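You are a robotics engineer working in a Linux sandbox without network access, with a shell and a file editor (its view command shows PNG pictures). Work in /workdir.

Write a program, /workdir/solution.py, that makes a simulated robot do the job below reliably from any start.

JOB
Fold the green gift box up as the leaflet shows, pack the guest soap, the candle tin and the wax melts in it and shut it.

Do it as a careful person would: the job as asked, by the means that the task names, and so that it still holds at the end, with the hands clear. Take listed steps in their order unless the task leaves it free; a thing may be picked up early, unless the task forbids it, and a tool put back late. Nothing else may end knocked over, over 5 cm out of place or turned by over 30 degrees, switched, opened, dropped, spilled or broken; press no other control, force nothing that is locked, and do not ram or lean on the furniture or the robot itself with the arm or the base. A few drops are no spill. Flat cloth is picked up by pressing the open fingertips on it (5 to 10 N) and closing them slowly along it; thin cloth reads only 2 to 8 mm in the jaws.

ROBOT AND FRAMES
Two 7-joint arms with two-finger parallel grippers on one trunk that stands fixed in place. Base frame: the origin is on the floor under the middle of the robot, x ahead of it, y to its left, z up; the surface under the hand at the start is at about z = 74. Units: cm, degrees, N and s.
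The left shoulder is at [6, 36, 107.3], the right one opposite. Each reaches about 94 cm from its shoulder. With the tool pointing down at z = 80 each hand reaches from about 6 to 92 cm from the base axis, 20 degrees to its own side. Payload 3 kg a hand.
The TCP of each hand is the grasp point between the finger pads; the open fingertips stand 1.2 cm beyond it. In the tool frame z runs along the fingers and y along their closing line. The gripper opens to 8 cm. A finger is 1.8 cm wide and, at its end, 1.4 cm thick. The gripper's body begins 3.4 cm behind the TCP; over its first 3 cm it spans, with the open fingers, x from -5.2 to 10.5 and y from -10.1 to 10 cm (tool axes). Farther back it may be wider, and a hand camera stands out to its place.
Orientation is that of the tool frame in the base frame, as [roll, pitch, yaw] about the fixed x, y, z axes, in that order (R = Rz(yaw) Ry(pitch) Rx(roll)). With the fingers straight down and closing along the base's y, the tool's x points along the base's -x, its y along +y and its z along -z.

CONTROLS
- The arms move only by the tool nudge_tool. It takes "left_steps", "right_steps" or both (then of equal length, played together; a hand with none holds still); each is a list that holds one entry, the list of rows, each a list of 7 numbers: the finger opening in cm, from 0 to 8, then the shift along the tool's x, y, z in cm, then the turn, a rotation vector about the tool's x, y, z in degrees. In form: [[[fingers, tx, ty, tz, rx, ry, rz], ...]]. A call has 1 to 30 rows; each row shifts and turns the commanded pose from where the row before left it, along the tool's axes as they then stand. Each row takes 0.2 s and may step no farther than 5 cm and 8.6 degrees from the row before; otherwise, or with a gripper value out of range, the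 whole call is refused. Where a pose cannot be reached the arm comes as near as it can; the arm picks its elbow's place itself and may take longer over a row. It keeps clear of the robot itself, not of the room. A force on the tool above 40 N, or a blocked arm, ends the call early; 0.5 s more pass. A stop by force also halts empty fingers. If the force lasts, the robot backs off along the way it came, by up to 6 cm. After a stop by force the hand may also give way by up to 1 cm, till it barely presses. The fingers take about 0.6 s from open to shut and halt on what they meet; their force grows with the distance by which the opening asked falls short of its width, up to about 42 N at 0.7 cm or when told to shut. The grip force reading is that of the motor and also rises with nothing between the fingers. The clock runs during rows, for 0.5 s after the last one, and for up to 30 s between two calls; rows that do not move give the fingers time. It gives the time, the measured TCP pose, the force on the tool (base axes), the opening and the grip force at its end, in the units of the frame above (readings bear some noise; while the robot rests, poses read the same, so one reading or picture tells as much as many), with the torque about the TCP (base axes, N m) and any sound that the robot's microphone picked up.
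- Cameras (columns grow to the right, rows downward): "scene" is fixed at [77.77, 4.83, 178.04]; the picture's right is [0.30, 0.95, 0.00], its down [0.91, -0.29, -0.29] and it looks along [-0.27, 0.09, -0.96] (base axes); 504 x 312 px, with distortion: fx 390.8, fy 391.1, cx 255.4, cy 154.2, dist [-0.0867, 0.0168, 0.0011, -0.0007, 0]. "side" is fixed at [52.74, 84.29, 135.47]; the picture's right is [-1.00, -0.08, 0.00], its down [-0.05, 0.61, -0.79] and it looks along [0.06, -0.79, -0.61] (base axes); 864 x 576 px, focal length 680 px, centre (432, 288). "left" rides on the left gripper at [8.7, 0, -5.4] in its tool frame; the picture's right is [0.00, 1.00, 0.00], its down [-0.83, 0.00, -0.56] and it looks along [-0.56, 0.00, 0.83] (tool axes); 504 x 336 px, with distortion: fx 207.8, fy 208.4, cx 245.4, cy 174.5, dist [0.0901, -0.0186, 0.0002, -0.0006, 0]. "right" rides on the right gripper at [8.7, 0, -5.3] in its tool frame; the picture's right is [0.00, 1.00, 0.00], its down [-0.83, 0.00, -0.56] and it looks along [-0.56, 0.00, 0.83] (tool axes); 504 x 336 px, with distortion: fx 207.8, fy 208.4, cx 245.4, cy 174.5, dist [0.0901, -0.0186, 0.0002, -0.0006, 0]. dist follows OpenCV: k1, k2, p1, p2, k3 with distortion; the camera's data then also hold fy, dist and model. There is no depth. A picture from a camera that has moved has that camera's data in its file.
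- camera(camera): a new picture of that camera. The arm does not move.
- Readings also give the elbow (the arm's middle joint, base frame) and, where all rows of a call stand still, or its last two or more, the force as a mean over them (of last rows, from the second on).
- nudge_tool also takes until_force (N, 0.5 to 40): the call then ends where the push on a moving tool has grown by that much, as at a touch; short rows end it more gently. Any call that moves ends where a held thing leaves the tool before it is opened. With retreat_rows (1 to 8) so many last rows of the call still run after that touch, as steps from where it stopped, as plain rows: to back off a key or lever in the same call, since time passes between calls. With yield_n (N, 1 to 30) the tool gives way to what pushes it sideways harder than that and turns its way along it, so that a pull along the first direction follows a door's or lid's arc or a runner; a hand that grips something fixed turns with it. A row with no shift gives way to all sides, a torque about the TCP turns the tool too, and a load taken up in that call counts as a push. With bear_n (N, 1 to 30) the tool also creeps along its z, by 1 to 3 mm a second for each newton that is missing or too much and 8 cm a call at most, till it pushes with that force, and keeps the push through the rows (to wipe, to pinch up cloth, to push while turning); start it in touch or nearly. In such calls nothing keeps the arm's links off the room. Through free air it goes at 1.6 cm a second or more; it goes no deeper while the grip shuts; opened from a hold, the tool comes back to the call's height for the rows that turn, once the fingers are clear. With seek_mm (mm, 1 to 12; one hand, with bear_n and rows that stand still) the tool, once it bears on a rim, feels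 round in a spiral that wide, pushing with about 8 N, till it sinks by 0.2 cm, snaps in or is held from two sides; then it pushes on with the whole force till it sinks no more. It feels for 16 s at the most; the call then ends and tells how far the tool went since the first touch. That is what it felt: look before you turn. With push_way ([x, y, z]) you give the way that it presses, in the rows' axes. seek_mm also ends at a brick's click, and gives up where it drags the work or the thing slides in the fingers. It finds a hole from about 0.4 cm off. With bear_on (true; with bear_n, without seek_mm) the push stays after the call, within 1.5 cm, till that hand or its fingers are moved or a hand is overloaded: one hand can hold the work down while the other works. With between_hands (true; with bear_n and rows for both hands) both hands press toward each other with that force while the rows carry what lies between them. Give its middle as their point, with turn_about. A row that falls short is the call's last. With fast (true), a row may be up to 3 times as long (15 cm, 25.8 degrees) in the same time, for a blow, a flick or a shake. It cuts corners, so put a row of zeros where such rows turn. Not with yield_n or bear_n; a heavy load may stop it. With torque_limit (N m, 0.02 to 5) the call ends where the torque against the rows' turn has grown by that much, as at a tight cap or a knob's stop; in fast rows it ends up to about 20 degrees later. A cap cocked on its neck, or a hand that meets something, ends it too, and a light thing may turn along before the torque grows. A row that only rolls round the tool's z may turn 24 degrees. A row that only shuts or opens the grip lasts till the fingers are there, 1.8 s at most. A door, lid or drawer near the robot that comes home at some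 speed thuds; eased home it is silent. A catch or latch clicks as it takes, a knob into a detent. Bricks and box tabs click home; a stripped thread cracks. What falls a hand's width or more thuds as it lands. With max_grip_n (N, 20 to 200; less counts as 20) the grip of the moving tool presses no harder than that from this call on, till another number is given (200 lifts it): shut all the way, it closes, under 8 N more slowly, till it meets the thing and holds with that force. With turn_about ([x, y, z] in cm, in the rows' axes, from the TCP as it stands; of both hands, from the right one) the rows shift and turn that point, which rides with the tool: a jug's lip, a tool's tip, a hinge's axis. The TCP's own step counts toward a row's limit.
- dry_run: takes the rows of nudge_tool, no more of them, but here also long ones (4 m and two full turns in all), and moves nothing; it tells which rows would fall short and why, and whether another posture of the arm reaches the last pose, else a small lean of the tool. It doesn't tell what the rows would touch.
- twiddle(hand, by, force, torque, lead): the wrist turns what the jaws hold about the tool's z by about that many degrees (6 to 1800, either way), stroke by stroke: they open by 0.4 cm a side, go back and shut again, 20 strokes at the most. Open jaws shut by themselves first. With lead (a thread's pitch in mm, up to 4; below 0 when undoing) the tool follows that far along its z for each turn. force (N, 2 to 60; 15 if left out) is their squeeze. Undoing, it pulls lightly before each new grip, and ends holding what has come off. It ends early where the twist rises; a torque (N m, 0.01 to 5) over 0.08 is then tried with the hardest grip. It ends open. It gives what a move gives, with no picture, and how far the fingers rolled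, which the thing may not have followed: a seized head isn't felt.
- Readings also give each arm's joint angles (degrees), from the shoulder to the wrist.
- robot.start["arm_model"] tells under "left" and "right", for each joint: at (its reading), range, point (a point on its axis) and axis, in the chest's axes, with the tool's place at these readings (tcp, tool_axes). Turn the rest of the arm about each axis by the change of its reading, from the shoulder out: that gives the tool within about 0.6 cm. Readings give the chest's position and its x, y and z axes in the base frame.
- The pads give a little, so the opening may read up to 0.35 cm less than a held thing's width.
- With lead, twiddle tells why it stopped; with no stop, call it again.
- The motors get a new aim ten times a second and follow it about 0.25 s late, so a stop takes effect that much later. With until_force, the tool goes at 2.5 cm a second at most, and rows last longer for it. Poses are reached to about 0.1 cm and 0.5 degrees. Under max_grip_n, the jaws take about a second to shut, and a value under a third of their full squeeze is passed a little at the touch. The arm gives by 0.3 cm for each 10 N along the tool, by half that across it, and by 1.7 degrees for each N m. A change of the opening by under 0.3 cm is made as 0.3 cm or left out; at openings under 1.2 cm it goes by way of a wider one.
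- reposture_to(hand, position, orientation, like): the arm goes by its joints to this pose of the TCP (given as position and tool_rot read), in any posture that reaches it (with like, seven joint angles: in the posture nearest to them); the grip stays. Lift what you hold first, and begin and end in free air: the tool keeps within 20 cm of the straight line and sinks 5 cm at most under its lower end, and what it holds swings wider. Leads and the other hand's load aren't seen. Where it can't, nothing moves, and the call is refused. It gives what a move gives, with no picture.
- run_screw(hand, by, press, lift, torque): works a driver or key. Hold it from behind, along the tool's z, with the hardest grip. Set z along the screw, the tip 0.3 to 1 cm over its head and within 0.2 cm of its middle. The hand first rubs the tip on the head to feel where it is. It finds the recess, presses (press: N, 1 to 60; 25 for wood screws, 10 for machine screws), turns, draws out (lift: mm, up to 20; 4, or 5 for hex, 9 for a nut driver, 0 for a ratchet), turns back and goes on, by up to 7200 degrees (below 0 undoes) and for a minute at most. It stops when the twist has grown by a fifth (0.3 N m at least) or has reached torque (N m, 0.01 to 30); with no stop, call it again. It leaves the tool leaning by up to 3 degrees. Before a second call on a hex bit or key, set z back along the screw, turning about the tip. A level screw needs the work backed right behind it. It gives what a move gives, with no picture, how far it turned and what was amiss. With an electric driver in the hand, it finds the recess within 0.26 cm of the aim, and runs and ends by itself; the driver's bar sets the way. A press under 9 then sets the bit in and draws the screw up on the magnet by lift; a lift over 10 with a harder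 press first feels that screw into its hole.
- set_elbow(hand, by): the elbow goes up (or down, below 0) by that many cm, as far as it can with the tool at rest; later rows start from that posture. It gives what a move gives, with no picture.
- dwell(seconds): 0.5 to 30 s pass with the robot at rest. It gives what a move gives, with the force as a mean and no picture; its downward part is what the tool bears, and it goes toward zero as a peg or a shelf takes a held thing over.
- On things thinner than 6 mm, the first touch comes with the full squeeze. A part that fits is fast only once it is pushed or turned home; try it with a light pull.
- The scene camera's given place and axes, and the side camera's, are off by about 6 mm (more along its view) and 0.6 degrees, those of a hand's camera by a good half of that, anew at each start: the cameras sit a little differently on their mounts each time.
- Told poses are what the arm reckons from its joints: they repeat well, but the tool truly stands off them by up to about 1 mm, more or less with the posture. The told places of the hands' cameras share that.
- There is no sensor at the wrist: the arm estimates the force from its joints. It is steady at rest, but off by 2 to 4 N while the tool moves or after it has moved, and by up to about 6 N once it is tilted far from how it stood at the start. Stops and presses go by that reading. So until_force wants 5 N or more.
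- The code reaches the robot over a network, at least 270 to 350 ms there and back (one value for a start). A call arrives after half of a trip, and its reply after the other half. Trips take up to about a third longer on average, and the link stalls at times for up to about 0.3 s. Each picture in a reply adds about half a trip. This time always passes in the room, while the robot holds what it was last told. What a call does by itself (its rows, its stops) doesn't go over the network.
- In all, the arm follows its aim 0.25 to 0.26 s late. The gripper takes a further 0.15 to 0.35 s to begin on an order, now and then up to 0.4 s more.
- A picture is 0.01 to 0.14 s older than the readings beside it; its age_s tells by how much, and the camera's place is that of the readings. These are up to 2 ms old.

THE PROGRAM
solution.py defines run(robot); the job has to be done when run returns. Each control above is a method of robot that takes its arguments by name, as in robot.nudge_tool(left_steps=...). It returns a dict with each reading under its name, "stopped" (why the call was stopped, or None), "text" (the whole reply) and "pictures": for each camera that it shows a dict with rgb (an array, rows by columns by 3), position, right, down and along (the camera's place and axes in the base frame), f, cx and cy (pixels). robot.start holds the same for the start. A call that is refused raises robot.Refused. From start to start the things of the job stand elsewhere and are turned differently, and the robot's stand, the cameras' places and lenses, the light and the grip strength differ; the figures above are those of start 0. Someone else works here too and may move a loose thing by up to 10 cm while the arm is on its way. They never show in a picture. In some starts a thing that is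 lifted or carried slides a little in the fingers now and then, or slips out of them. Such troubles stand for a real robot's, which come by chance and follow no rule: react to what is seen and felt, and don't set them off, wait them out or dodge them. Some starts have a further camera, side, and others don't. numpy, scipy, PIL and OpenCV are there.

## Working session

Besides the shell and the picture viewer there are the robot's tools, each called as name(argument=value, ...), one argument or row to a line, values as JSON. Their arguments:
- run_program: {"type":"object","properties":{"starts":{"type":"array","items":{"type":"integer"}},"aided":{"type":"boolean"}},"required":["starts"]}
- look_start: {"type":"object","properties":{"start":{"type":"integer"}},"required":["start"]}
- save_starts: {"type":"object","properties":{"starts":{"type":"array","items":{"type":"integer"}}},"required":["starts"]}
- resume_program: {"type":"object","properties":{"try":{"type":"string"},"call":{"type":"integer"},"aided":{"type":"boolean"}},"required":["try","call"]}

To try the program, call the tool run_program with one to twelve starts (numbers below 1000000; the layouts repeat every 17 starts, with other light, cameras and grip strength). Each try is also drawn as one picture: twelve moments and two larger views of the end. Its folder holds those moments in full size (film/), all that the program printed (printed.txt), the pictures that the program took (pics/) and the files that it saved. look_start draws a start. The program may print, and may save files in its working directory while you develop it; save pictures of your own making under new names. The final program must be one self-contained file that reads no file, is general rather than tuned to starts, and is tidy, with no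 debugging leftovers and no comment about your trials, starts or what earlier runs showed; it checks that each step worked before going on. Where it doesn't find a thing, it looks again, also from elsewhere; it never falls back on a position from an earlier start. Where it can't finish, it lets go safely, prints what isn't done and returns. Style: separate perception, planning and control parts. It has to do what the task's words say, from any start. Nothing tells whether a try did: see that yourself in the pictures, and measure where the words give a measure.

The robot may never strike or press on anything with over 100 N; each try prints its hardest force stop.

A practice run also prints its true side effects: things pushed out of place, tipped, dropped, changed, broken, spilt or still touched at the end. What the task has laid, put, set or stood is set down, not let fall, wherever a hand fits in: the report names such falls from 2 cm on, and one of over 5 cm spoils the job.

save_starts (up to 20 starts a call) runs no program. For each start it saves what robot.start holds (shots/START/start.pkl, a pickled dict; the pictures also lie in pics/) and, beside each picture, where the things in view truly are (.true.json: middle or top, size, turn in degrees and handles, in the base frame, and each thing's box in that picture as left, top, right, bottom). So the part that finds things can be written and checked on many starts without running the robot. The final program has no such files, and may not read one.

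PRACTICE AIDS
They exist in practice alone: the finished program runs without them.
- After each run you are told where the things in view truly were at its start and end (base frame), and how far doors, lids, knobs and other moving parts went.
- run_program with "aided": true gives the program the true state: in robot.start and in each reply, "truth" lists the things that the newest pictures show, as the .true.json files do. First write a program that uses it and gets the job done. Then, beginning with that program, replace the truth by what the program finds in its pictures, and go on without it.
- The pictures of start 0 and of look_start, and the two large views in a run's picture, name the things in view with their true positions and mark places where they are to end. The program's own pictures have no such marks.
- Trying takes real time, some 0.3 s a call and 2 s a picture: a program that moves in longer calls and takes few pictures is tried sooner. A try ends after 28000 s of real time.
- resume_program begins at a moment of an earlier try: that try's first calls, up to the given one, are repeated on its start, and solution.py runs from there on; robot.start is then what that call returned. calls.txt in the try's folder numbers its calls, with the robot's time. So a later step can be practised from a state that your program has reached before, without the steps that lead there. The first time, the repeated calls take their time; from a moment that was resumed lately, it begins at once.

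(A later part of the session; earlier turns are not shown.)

```bash
cd /workdir; ls; ls dev runs | head -100; cat dev/base.py
```

```text
dev
geo0.py
grid.py
last.sh
ortho.py
pics
runs
shots
solution.py
start0
v
dev:
base.py
comp.py
e1.py
e2.py
e3.py
e4.py
guard.py
guard2.py
kin.py
lay.py

runs:
002_start6
003_start0
004_start6
005_start6
006_start6
007_start6
008_start6
009_start6
010_start6
011_start6
012_start6
013_start6
014_start6
015_start6
016_start6
017_start6
018_start9
019_start6
020_start6
021_start6
022_start6
023_start6
024_start6
025_start6
026_start6
027_start6
028_start6
029_start6
030_start6
031_start6
032_start6
033_start6
034_start6
035_start6
036_start6
037_start6
038_start6
039_start6
040_start6
041_start6
042_start6
import math, pickle
import numpy as np, cv2
from scipy.spatial.transform import Rotation as Rot
np.set_printoptions(precision=2, suppress=True, linewidth=160)
def unit(v):
    v=np.asarray(v,float); return v/np.linalg.norm(v)
def rot(axis,deg): return Rot.from_rotvec(unit(axis)*np.radians(deg)).as_matrix()
def frame(z,x=None,y=None):
    z=unit(z)
    if x is not None:
        x=unit(np.asarray(x,float)-z*np.dot(x,z)); y=np.cross(z,x)
    else:
        y=unit(np.asarray(y,float)-z*np.dot(y,z)); x=np.cross(y,z)
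    return np.stack([x,y,z],1)
def pose_of(r,h):
    return np.array(r[h+'_position'],float),Rot.from_euler('xyz',r[h+'_tool_rot'],degrees=True).as_matrix()
class Rig:
    def __init__(s,robot):
        s.robot=robot; s.r=robot.start; s.n=0
        s.cmd={h:pose_of(s.r,h) for h in('left','right')}
        s.grip={h:min(8.,max(0.,s.r[h+'_grip_width'])) for h in s.cmd}
        s.truth={}; s.note(s.r)
    def note(s,r):
        if "clock" in r: s.r=r
        t=r.get('truth')
        if t:
            for x in (t['things'] if isinstance(t,dict) else t): s.truth[x['name'].replace('green gift box ','')]=dict(x,n=s.n)
    def sync(s,h): s.cmd[h]=pose_of(s.r,h)
    def line(s,a,b,step=4.0,turn=7.5,n=None):
        rv=Rot.from_matrix(a[1].T@b[1]).as_rotvec()
        n=n or max(1,math.ceil(max(np.linalg.norm(b[0]-a[0])/step,np.degrees(np.linalg.norm(rv))/turn)))
        return [(a[0]+(b[0]-a[0])*k/n,a[1]@Rot.from_rotvec(rv*k/n).as_matrix()) for k in range(1,n+1)]
    def path(s,h,way,step=4.0,turn=7.5):
        out=[];cur=s.cmd[h];g=s.grip[h]
        for w in way:
            if len(w)>2: g=w[2]
            w=(np.asarray(w[0],float),w[1])
            out+=[p+(g,) for p in s.line(cur,w,step,turn)];cur=w
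        return out
    def play(s,paths,**kw):
        n=max(len(p) for p in paths.values())
        paths={h:p+[p[-1]]*(n-len(p)) for h,p in paths.items()}
        for i in range(0,n,30):
            a={}
            for h,p in paths.items():
                rows=[];cur=s.cmd[h]
                for q in p[i:i+30]:
                    rows.append([float(q[2])]+(cur[1].T@(q[0]-cur[0])).tolist()+Rot.from_matrix(cur[1].T@q[1]).as_rotvec(degrees=True).tolist());cur=q
                a[h+'_steps']=[rows]; s.cmd[h]=cur[:2]; s.grip[h]=cur[2]
            r=s.robot.nudge_tool(**a,**kw); s.n+=1; s.note(r)
            extra={k:v for k,v in r.items() if not k.startswith(('stop','left_','right_','chest','left joints','right joints')) and k not in('text','clock','truth','pictures','stopped')}
            if extra: print('   extra',str(extra)[:400])
            if r['stopped'] or 'bear_n' in kw or 'yield_n' in kw:
                if r['stopped']: 'as was asked' in r['stopped'] or print('STOP',r['stopped'][:110])
                for h in paths: s.sync(h)
                if r['stopped']: break
        return r
    def go(s,left=None,right=None,step=4.0,turn=7.5,**kw):
        return s.play({h:s.path(h,w,step,turn) for h,w in(('left',left),('right',right)) if w},**kw)
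    def cam(s,c,name=None):
        r=s.robot.camera(camera=c); s.n+=1; s.note(r); p=r['pictures'][c]
        if name: pickle.dump(dict(p,r={k:v for k,v in r.items() if k!='pictures'}),open(name+'.pkl','wb')); cv2.imwrite(name+'.png',p['rgb'][...,::-1])
        return p
    def err(s,h):
        p,R=pose_of(s.r,h); return p-s.cmd[h][0],Rot.from_matrix(R@s.cmd[h][1].T).as_rotvec(degrees=True)
    def show(s,tag=''):
        print(tag,'t=%.1f'%s.r['clock'],'call',s.n,*[f"| {h[0]} e{s.err(h)[0]} {np.linalg.norm(s.err(h)[1]):.1f}d F{np.array(s.r[h+'_contact_force'])} g{s.r[h+'_grip_width']}" for h in s.cmd])
    def angles(s):
        print('   ',{k:v['now'] for k,v in s.truth.items() if 'now' in v and abs(v['now'])>0.4}, s.truth['green gift box']['centre'],s.truth['green gift box']['yaw'],s.truth['green gift box']['tilt'])
class Box:
    def __init__(s,g):
        b=g.truth['green gift box']; s.c=np.array([b['centre'][0],b['centre'][1],74.]); a=np.radians(b['yaw'])
        s.R=rot([0,0,1],b['yaw'])
    def p(s,u,v,z): return s.c+s.R@np.array([u,v,z],float)
    def d(s,u,v,z): return s.R@np.array([u,v,z],float)
    def loc(s,p): return s.R.T@(np.asarray(p)-s.c)
    def F(s,z,x=None,y=None): return s.R@frame(z,x=x,y=y)
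def tip(p,R,pt): return (np.asarray(p)-R@np.array(pt,float),R)
def brief(g,B,tag=''):
    a={k:v['now'] for k,v in g.truth.items() if 'now' in v and abs(v['now'])>0.4 and v['n']==g.n}
    b=g.truth['green gift box']
    print(tag,*[f"{h[0]}{B.loc(g.r[h+'_position'])} F{np.round(B.R.T@g.r[h+'_contact_force'],0)}" for h in g.cmd],a,b['centre'],b['yaw'],b['tilt'],g.r.get('sound',''))
def still(g,h,n): return [g.cmd[h]+(g.grip[h],)]*n
import builtins
_log=open('log.txt','w')
def print(*a,**k): builtins.print(*a,**k,file=_log,flush=True)
DOWN=np.array([0,0,-1.])
def rollpath(g,h,p,R,grip,way):
    """level turn of the wrist the given way round (+1/-1 about base z), then on to R"""
    a=g.cmd[h]; ang=lambda M:math.degrees(math.atan2(M[1,0],M[0,0]))
    d=(ang(R)-ang(a[1]))%360
    if way<0: d-=360
    return [(a[0]+(np.asarray(p)-a[0])*k/3,rot([0,0,1],d*k/3)@a[1],grip) for k in (1,2)]+[(p,R,grip)]
def press(g,h,n,on=False):
    g.go(**{h:[(g.cmd[h][0]-[0,0,2.5],g.cmd[h][1])]},step=.25,until_force=5)
    return g.play({h:still(g,h,6)},bear_n=n,push_way=(g.cmd[h][1].T@DOWN).tolist(),**({'bear_on':True} if on else {}))
def ang(g,*names): return ' '.join(''.join(w[0] for w in k.split()).upper()+'=%.0f'%v['now']+('' if v['n']==g.n else '?') for k,v in sorted(g.truth.items()) if 'now' in v and (abs(v['now'])>0.4 or k in names))
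def rep(g,B,tag,PT=(0,0,1.2)):
    b=g.truth['green gift box']
    print(tag,*[f"{h[0]}{B.loc(pose_of(g.r,h)[0]+pose_of(g.r,h)[1]@np.array(PT))} F{np.round(B.R.T@g.r[h+'_contact_force'],0)}" for h in g.cmd],ang(g),B.loc(b['centre']),b['yaw'],b['tilt'],g.r.get('sound',''),'#%d'%g.n)
def settle(g,tol=.15):
    W={}
    for h in g.cmd:
        e,w=g.err(h)
        if np.linalg.norm(e)>tol or np.linalg.norm(w)>.7:
            W[h]=[g.cmd[h]]; g.sync(h)
    if W: g.go(**W)
sin=lambda a:math.sin(math.radians(a)); cos=lambda a:math.cos(math.radians(a))
HS={'left':1,'right':-1}
def drag(g,x,y,yaw):
    for k in range(2):
        B=Box(g); d=np.array([x,y,74])-B.c; da=yaw-g.truth['green gift box']['yaw']
        if np.linalg.norm(d)<1.5 and abs(da)<3: break
        R=B.F(DOWN,x=[-1,0,0]); p=B.p(0,6,2.5)
        if k==0: g.go(left=[(p+[0,0,9],R,8)])
        g.go(left=[(p,R,8)]); press(g,'left',16)
        M=rot([0,0,1],da); q=np.array([x,y,74])+M@(p-B.c); e=g.cmd['left'][0]; m=(q-p)*[1.2,1.2,0]
        g.go(left=[(e+m,rot([0,0,1],da*1.2)@R)],step=1.5,turn=3,bear_n=16)
        g.go(left=[(g.cmd['left'][0]+[0,0,2],g.cmd['left'][1])])
    g.go(left=[(g.cmd['left'][0]+[0,0,10],g.cmd['left'][1])])
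PW=[.9,-1.35,1.2]
def WP(B,h,u,z,over=0,c=3,lean=22,d=2.8):
    s=HS[h]; R=B.R@rot([0,1,0],-s*over)@frame([0,-s*sin(lean),-cos(lean)],x=[0,s,0])
    return tip(B.p(s*u,c+s*d,z),R,PW)+(0,)
class Arm:
    def __init__(s,start,h):
        m=start['arm_model'][h]; s.at=np.array(m['at']); s.lim=np.array(m['range']); A=np.array(start['chest axes']).T; c=np.array(start['chest position'])
        s.pt=np.array(m['point'])@A.T+c; s.ax=np.array(m['axis'])@A.T; s.ax/=np.linalg.norm(s.ax,axis=1)[:,None]
        s.tcp=A@m['tcp']+c; s.R=A@np.array(m['tool_axes']).T
    def fk(s,q):
        R=np.eye(3);t=np.zeros(3);P=[];A=[]
        for p,a,d in zip(s.pt,s.ax,np.radians(q-s.at)):
            P.append(R@p+t);A.append(R@a); M=Rot.from_rotvec(a*d).as_matrix(); t=t+R@(p-M@p); R=R@M
        return R@s.tcp+t,R@s.R,np.array(P),np.array(A)
    def ik(s,q,p,R,n=12):
        for _ in range(n):
            t,M,P,A=s.fk(q); e=np.r_[(p-t)/30,Rot.from_matrix(R@M.T).as_rotvec()]
            if np.linalg.norm(e)<1e-3: break
            J=np.vstack([np.cross(A,t-P).T/30,A.T]); d=J.T@np.linalg.solve(J@J.T+1e-3*np.eye(6),e)
            q=np.clip(q+np.degrees(d)*min(1,.3/np.abs(d).max()),s.lim[:,0],s.lim[:,1])
        t,M,P,A=s.fk(q)
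        return q,np.linalg.norm(p-t),np.degrees(np.linalg.norm(Rot.from_matrix(R@M.T).as_rotvec()))
KJ=np.array([1550,1550,1550,1550,500,300,50.])
def loaded(g,h,p,R,grip,loads):
    if not hasattr(g,'arm'): g.arm={k:Arm(g.robot.start if 'arm_model' in g.robot.start else MODEL,k) for k in HS}
    t,M,P,A=g.arm[h].fk(np.array(g.r[h+'_joint angles'])); J=np.vstack([np.cross(A,t-P).T/100,A.T])
    w=sum(np.r_[F,np.cross(R@np.array(pt,float)/100,F)] for pt,F in loads); d=J@(J.T@w/KJ)
    return p-100*d[:3],Rot.from_rotvec(-d[3:]).as_matrix()@R,grip
DATA=[]
_play=Rig.play
def play(s,paths,**kw):
    r=_play(s,paths,**kw)
    if not r['stopped'] and not kw:
        DATA.append({h:(s.cmd[h],pose_of(r,h),r[h+'_contact_force'],r[h+'_torque'],r[h+'_joint angles']) for h in paths}); pickle.dump(DATA,open('data.pkl','wb'))
    return r
Rig.play=play
def pt_of(g,B,h,pt): p,R=pose_of(g.r,h); return B.loc(p+R@np.array(pt,float))
def pad(B,h,u,z,roll=0,gr=8,c=3,lean=22,d=2.8):
    s=HS[h]; R=B.R@rot([0,1,0],-s*roll)@frame([0,-s*sin(lean),-cos(lean)],x=[0,s,0])
    return tip(B.p(s*u,c+s*d,z),R,[.9,gr/2,1.2])+(gr,)
MODEL={'arm_model': {'left': {'at': [26.3, 17.86, 4.78, 101.19, -1.69, 60.98, 31.65], 'range': [[-164.0, 164.0], [-99.0, 99.0], [-164.0, 164.0], [6.0, 174.0], [-164.0, 164.0], [-33.0, 179.0], [-209.0, 119.0]], 'point': [[6.0, 36.0, 0.0], [6.0, 36.0, 0.0], [14.69, 31.71, 30.08], [21.4, 27.62, 27.56], [53.52, 8.1, 16.16], [53.52, 8.1, 16.16], [61.02, 3.48, 5.47]], 'axis': [[0.0, 0.0, -1.0], [0.443, 0.8965, 0.0], [-0.2749, 0.1359, -0.9518], [0.5126, 0.8583, -0.0256], [-0.7446, 0.4591, 0.4846], [0.5249, 0.8511, 0.0002], [-0.0007, 0.0002, 1.0]], 'slides': [False, False, False, False, False, False, False], 'tcp': [61.02, 3.48, -4.53], 'tool_axes': [[-1.0, 0.0003, -0.0007], [0.0003,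 1.0, -0.0002], [0.0007, -0.0002, -1.0]]}, 'right': {'at': [-18.23, -11.81, 0.48, 142.41, 0.11, 49.37, -17.89], 'range': [[-164.0, 164.0], [-99.0, 99.0], [-164.0, 164.0], [6.0, 174.0], [-164.0, 164.0], [-33.0, 179.0], [-209.0, 119.0]], 'point': [[6.0, -36.0, 0.0], [6.0, -36.0, 0.0], [-0.15, -33.98, 30.93], [7.55, -36.44, 32.62], [40.42, -47.0, 13.9], [40.42, -47.0, 13.9], [48.8, -49.7, 3.21]], 'axis': [[0.0, 0.0, 1.0], [0.3128, 0.9498, 0.0], [-0.1945, 0.064, 0.9788], [0.3051, 0.9523, -0.0017], [0.7228, -0.2327, -0.6507], [0.3062, 0.952, -0.0003], [0.0006, -0.0005, -1.0]], 'slides': [False, False, False, False, False, False, False], 'tcp': [48.81, -49.71, -6.79], 'tool_axes': [[-1.0, -0.001, -0.0006], [-0.001, 1.0, -0.0005], [0.0006, -0.0005, -1.0]]}}, 'chest axes': [[1.0, 0.0, 0.0], [0.0, 1.0, 0.0], [0.0, 0.0, 1.0]], 'chest position': [0.0, -0.0, 107.32]}
def hold(g,B,h,c,n=15,u=0):
    R=B.F(DOWN,x=[-1,0,0]); p=B.p(u,c,2.4)
    g.go(**{h:[(p+[0,0,9],R,8),(p,R,8)]}); settle(g); press(g,h,n,True)
def up(g,h,dz=9): g.go(**{h:[(g.cmd[h][0]+[0,0,dz],g.cmd[h][1])]})
def ear(g,B,h,s,squeeze=1.8,log=False):
    t=HS[h]; L=22; R=B.F([0,-t*sin(L),-cos(L)],x=[0,t,0]); G=6.5
    nm=('right' if s>0 else 'left'); side=g.truth[nm+' side']['now']; nm+=(' back' if t>0 else ' front')+' ear'
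    def P(a,b,gr,z=3.5):
        "pad of the pushing finger at a (inward), its leading bottom corner at b"
        return tip(B.p(s*(8.15-a+gr/2),t*(8.33+b),z+.34),R,[-.9,0,1.2])+(gr,)
    def A(f,r=4.4):
        a,b=r*sin(f)-.15*cos(f),r*cos(f)+.15*sin(f)
        return P(a-1.3*np.interp(f,[60,110],[1,0]),b,G)
    g.go(**{h:[P(-3.6,4.2,G,9),P(-3.6,4.2,G)]}); settle(g)
    if log:
        for f0 in (0,40,80): g.go(**{h:[A(f) for f in range(f0+10,f0+41,10)]},step=1.2); rep(g,B,nm+str(f0+40))
    else: g.go(**{h:[A(f) for f in range(10,121,10)]},step=1.2)
    g.go(**{h:[P(3.3,-4,G)]},step=1); rep(g,B,nm+' in')
    g.go(**{h:[P(squeeze-.15,-4,squeeze)]*4},step=.4); rep(g,B,nm+' sq'); print(g.r[h+'_grip_width'],g.r[h+'_grip_force'])
    g.go(**{h:[P(3.6,-4,G)]*3+[A(f) for f in (120,100,80,65)]},step=1); up(g,h,6); rep(g,B,nm+' rel')
import re
_play2=Rig.play
def play(s,paths,**kw):
    r=_play2(s,paths,**kw)
    if r['stopped'] and 'left the tool' in r['stopped']:
        k=int(re.search(r'row (\d+)',r['stopped']).group(1))-1
        return s.go(**{h:p[min(k,len(p)-1):] for h,p in paths.items()},**kw)
    return r
Rig.play=play
_note=Rig.note
def note(s,r):
    _note(s,r); t=r.get('text','')
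    for l in t.split('\n'):
        if re.search('click|sound|heard|thud|microph',l): print('   SOUND',l[:200])
Rig.note=note
```

```bash
cd /workdir; cat dev/e1.py; echo ------; cat dev/e2.py; echo -----; cat dev/e4.py
```

```text
def run(robot):
    g=Rig(robot); drag(g,49,6,0); B=Box(g); rep(g,B,'dragged')
    PO=[.9,4,1.2]; PI=[.9,-5.15,1.2]
    def P(h,u,z,roll,H=0,V=0,N=0):
        s=HS[h]; return loaded(g,h,*pad(B,h,u,z,roll),[(PO,B.d(s*H,0,V)),(PI,B.d(0,0,N))])
    both=lambda *W,**k:g.go(**{h:[P(h,*w) for w in W] for h in HS},**k)
    def rp(t): rep(g,B,t,PO); print('      inner',*[pt_of(g,B,h,PI) for h in HS])
    both((14,9,-4)); settle(g); both((14,1,-4)); settle(g); g.show()
    both((14,.03,-4,0,4),step=.3); rp('down')
    both((13.15,.03,-4,0,4),(13.15,.03,-4,8,4),step=.3); rp('sq')
    both((13.15,.03,-1.7,8,3,3),(13.15,.03,-1.7,20,2,6),step=.3,turn=1); rp('sq'); g.cam('side','s1')
    def A(a,F=20):
        M=min(1.9*a,24+.22*a); m=math.degrees(math.asin(M/5/F)); z=.18+5*sin(a)-.15*cos(a)
        return (8.15+5*cos(a)+.15*sin(a),z,math.degrees(math.asin((z-.33)/9.15)),F*cos(a-m),F*sin(a-m),6)
    for a in range(0,42,6):
        both(A(a+2),A(a+4),A(a+6)); rp(a+6)
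        if a>5 and g.truth['left side']['now']<a-8: break
    g.cam('side','s2')
    both((14,3,10),step=.5); rp('rel')
------
def run(robot):
    g=Rig(robot); B=Box(g)
    g.go(left=[(B.p(0,22,14),g.cmd['left'][1])],right=[(B.p(0,-14,14),g.cmd['right'][1])])
    hold(g,B,'right',-11)
    ear(g,B,'left',-1,2.6,True); g.cam('side','s1'); B=Box(g); ear(g,B,'left',1,1.8)
    up(g,'right'); g.go(right=[(B.p(0,-22,14),g.cmd['right'][1])]); B=Box(g); hold(g,B,'left',12.5)
    ear(g,B,'right',-1,1.2); B=Box(g); ear(g,B,'right',1,1.8)
    g.go(right=[(B.p(0,-25,14),g.cmd['right'][1])]); g.cam('side','s2'); g.cam('right','r2')
-----
def run(robot):
    g=Rig(robot); B=Box(g); h='right'
    def P(v,z,L,G,pt,u=0):
        R=B.F([0,sin(L),-cos(L)],x=[-1,0,0]); return tip(B.p(u,v,z),R,pt)+(G,)
    def Q(z,G,V=0): return P(-8.83,z-V*.03,0,G,[0,-G/2,1.2],V*.012)
    def rp(t): rep(g,B,t); print('     ',g.r['right_grip_width'],g.r['right_grip_force'])
    g.go(right=[Q(2,4),Q(1.2,3.6)],step=.5); rp('')
    for z,V in ((.9,10),(.8,18),(.7,25)):
        r=g.go(right=[Q(z,3.6,V)],step=.15); rp((z,V))
    for G in (3,2.4,1.8,1.3,0):
        r=g.go(right=[Q(.8,G,8)]*2,step=.15); rp(G)
    g.go(right=[Q(.8,1.3,8)]*3); rp('loosen'); g.go(right=[Q(.7,1.3,25)],step=.15); rp('press')
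    g.go(right=[Q(1.3,1.3),P(-8.3,1.3,0,4,[0,0,1.2])]); rep(g,B,'open'); g.go(right=[P(-8.3,9,0,4,[0,0,1.2]),P(-20,12,0,4,[0,0,1.2])]); up(g,'left',5); g.go(left=[(B.p(0,25,20),g.cmd['left'][1])]);rep(g,B,'open'); g.cam('side','s2'); g.cam('right','r2')
```

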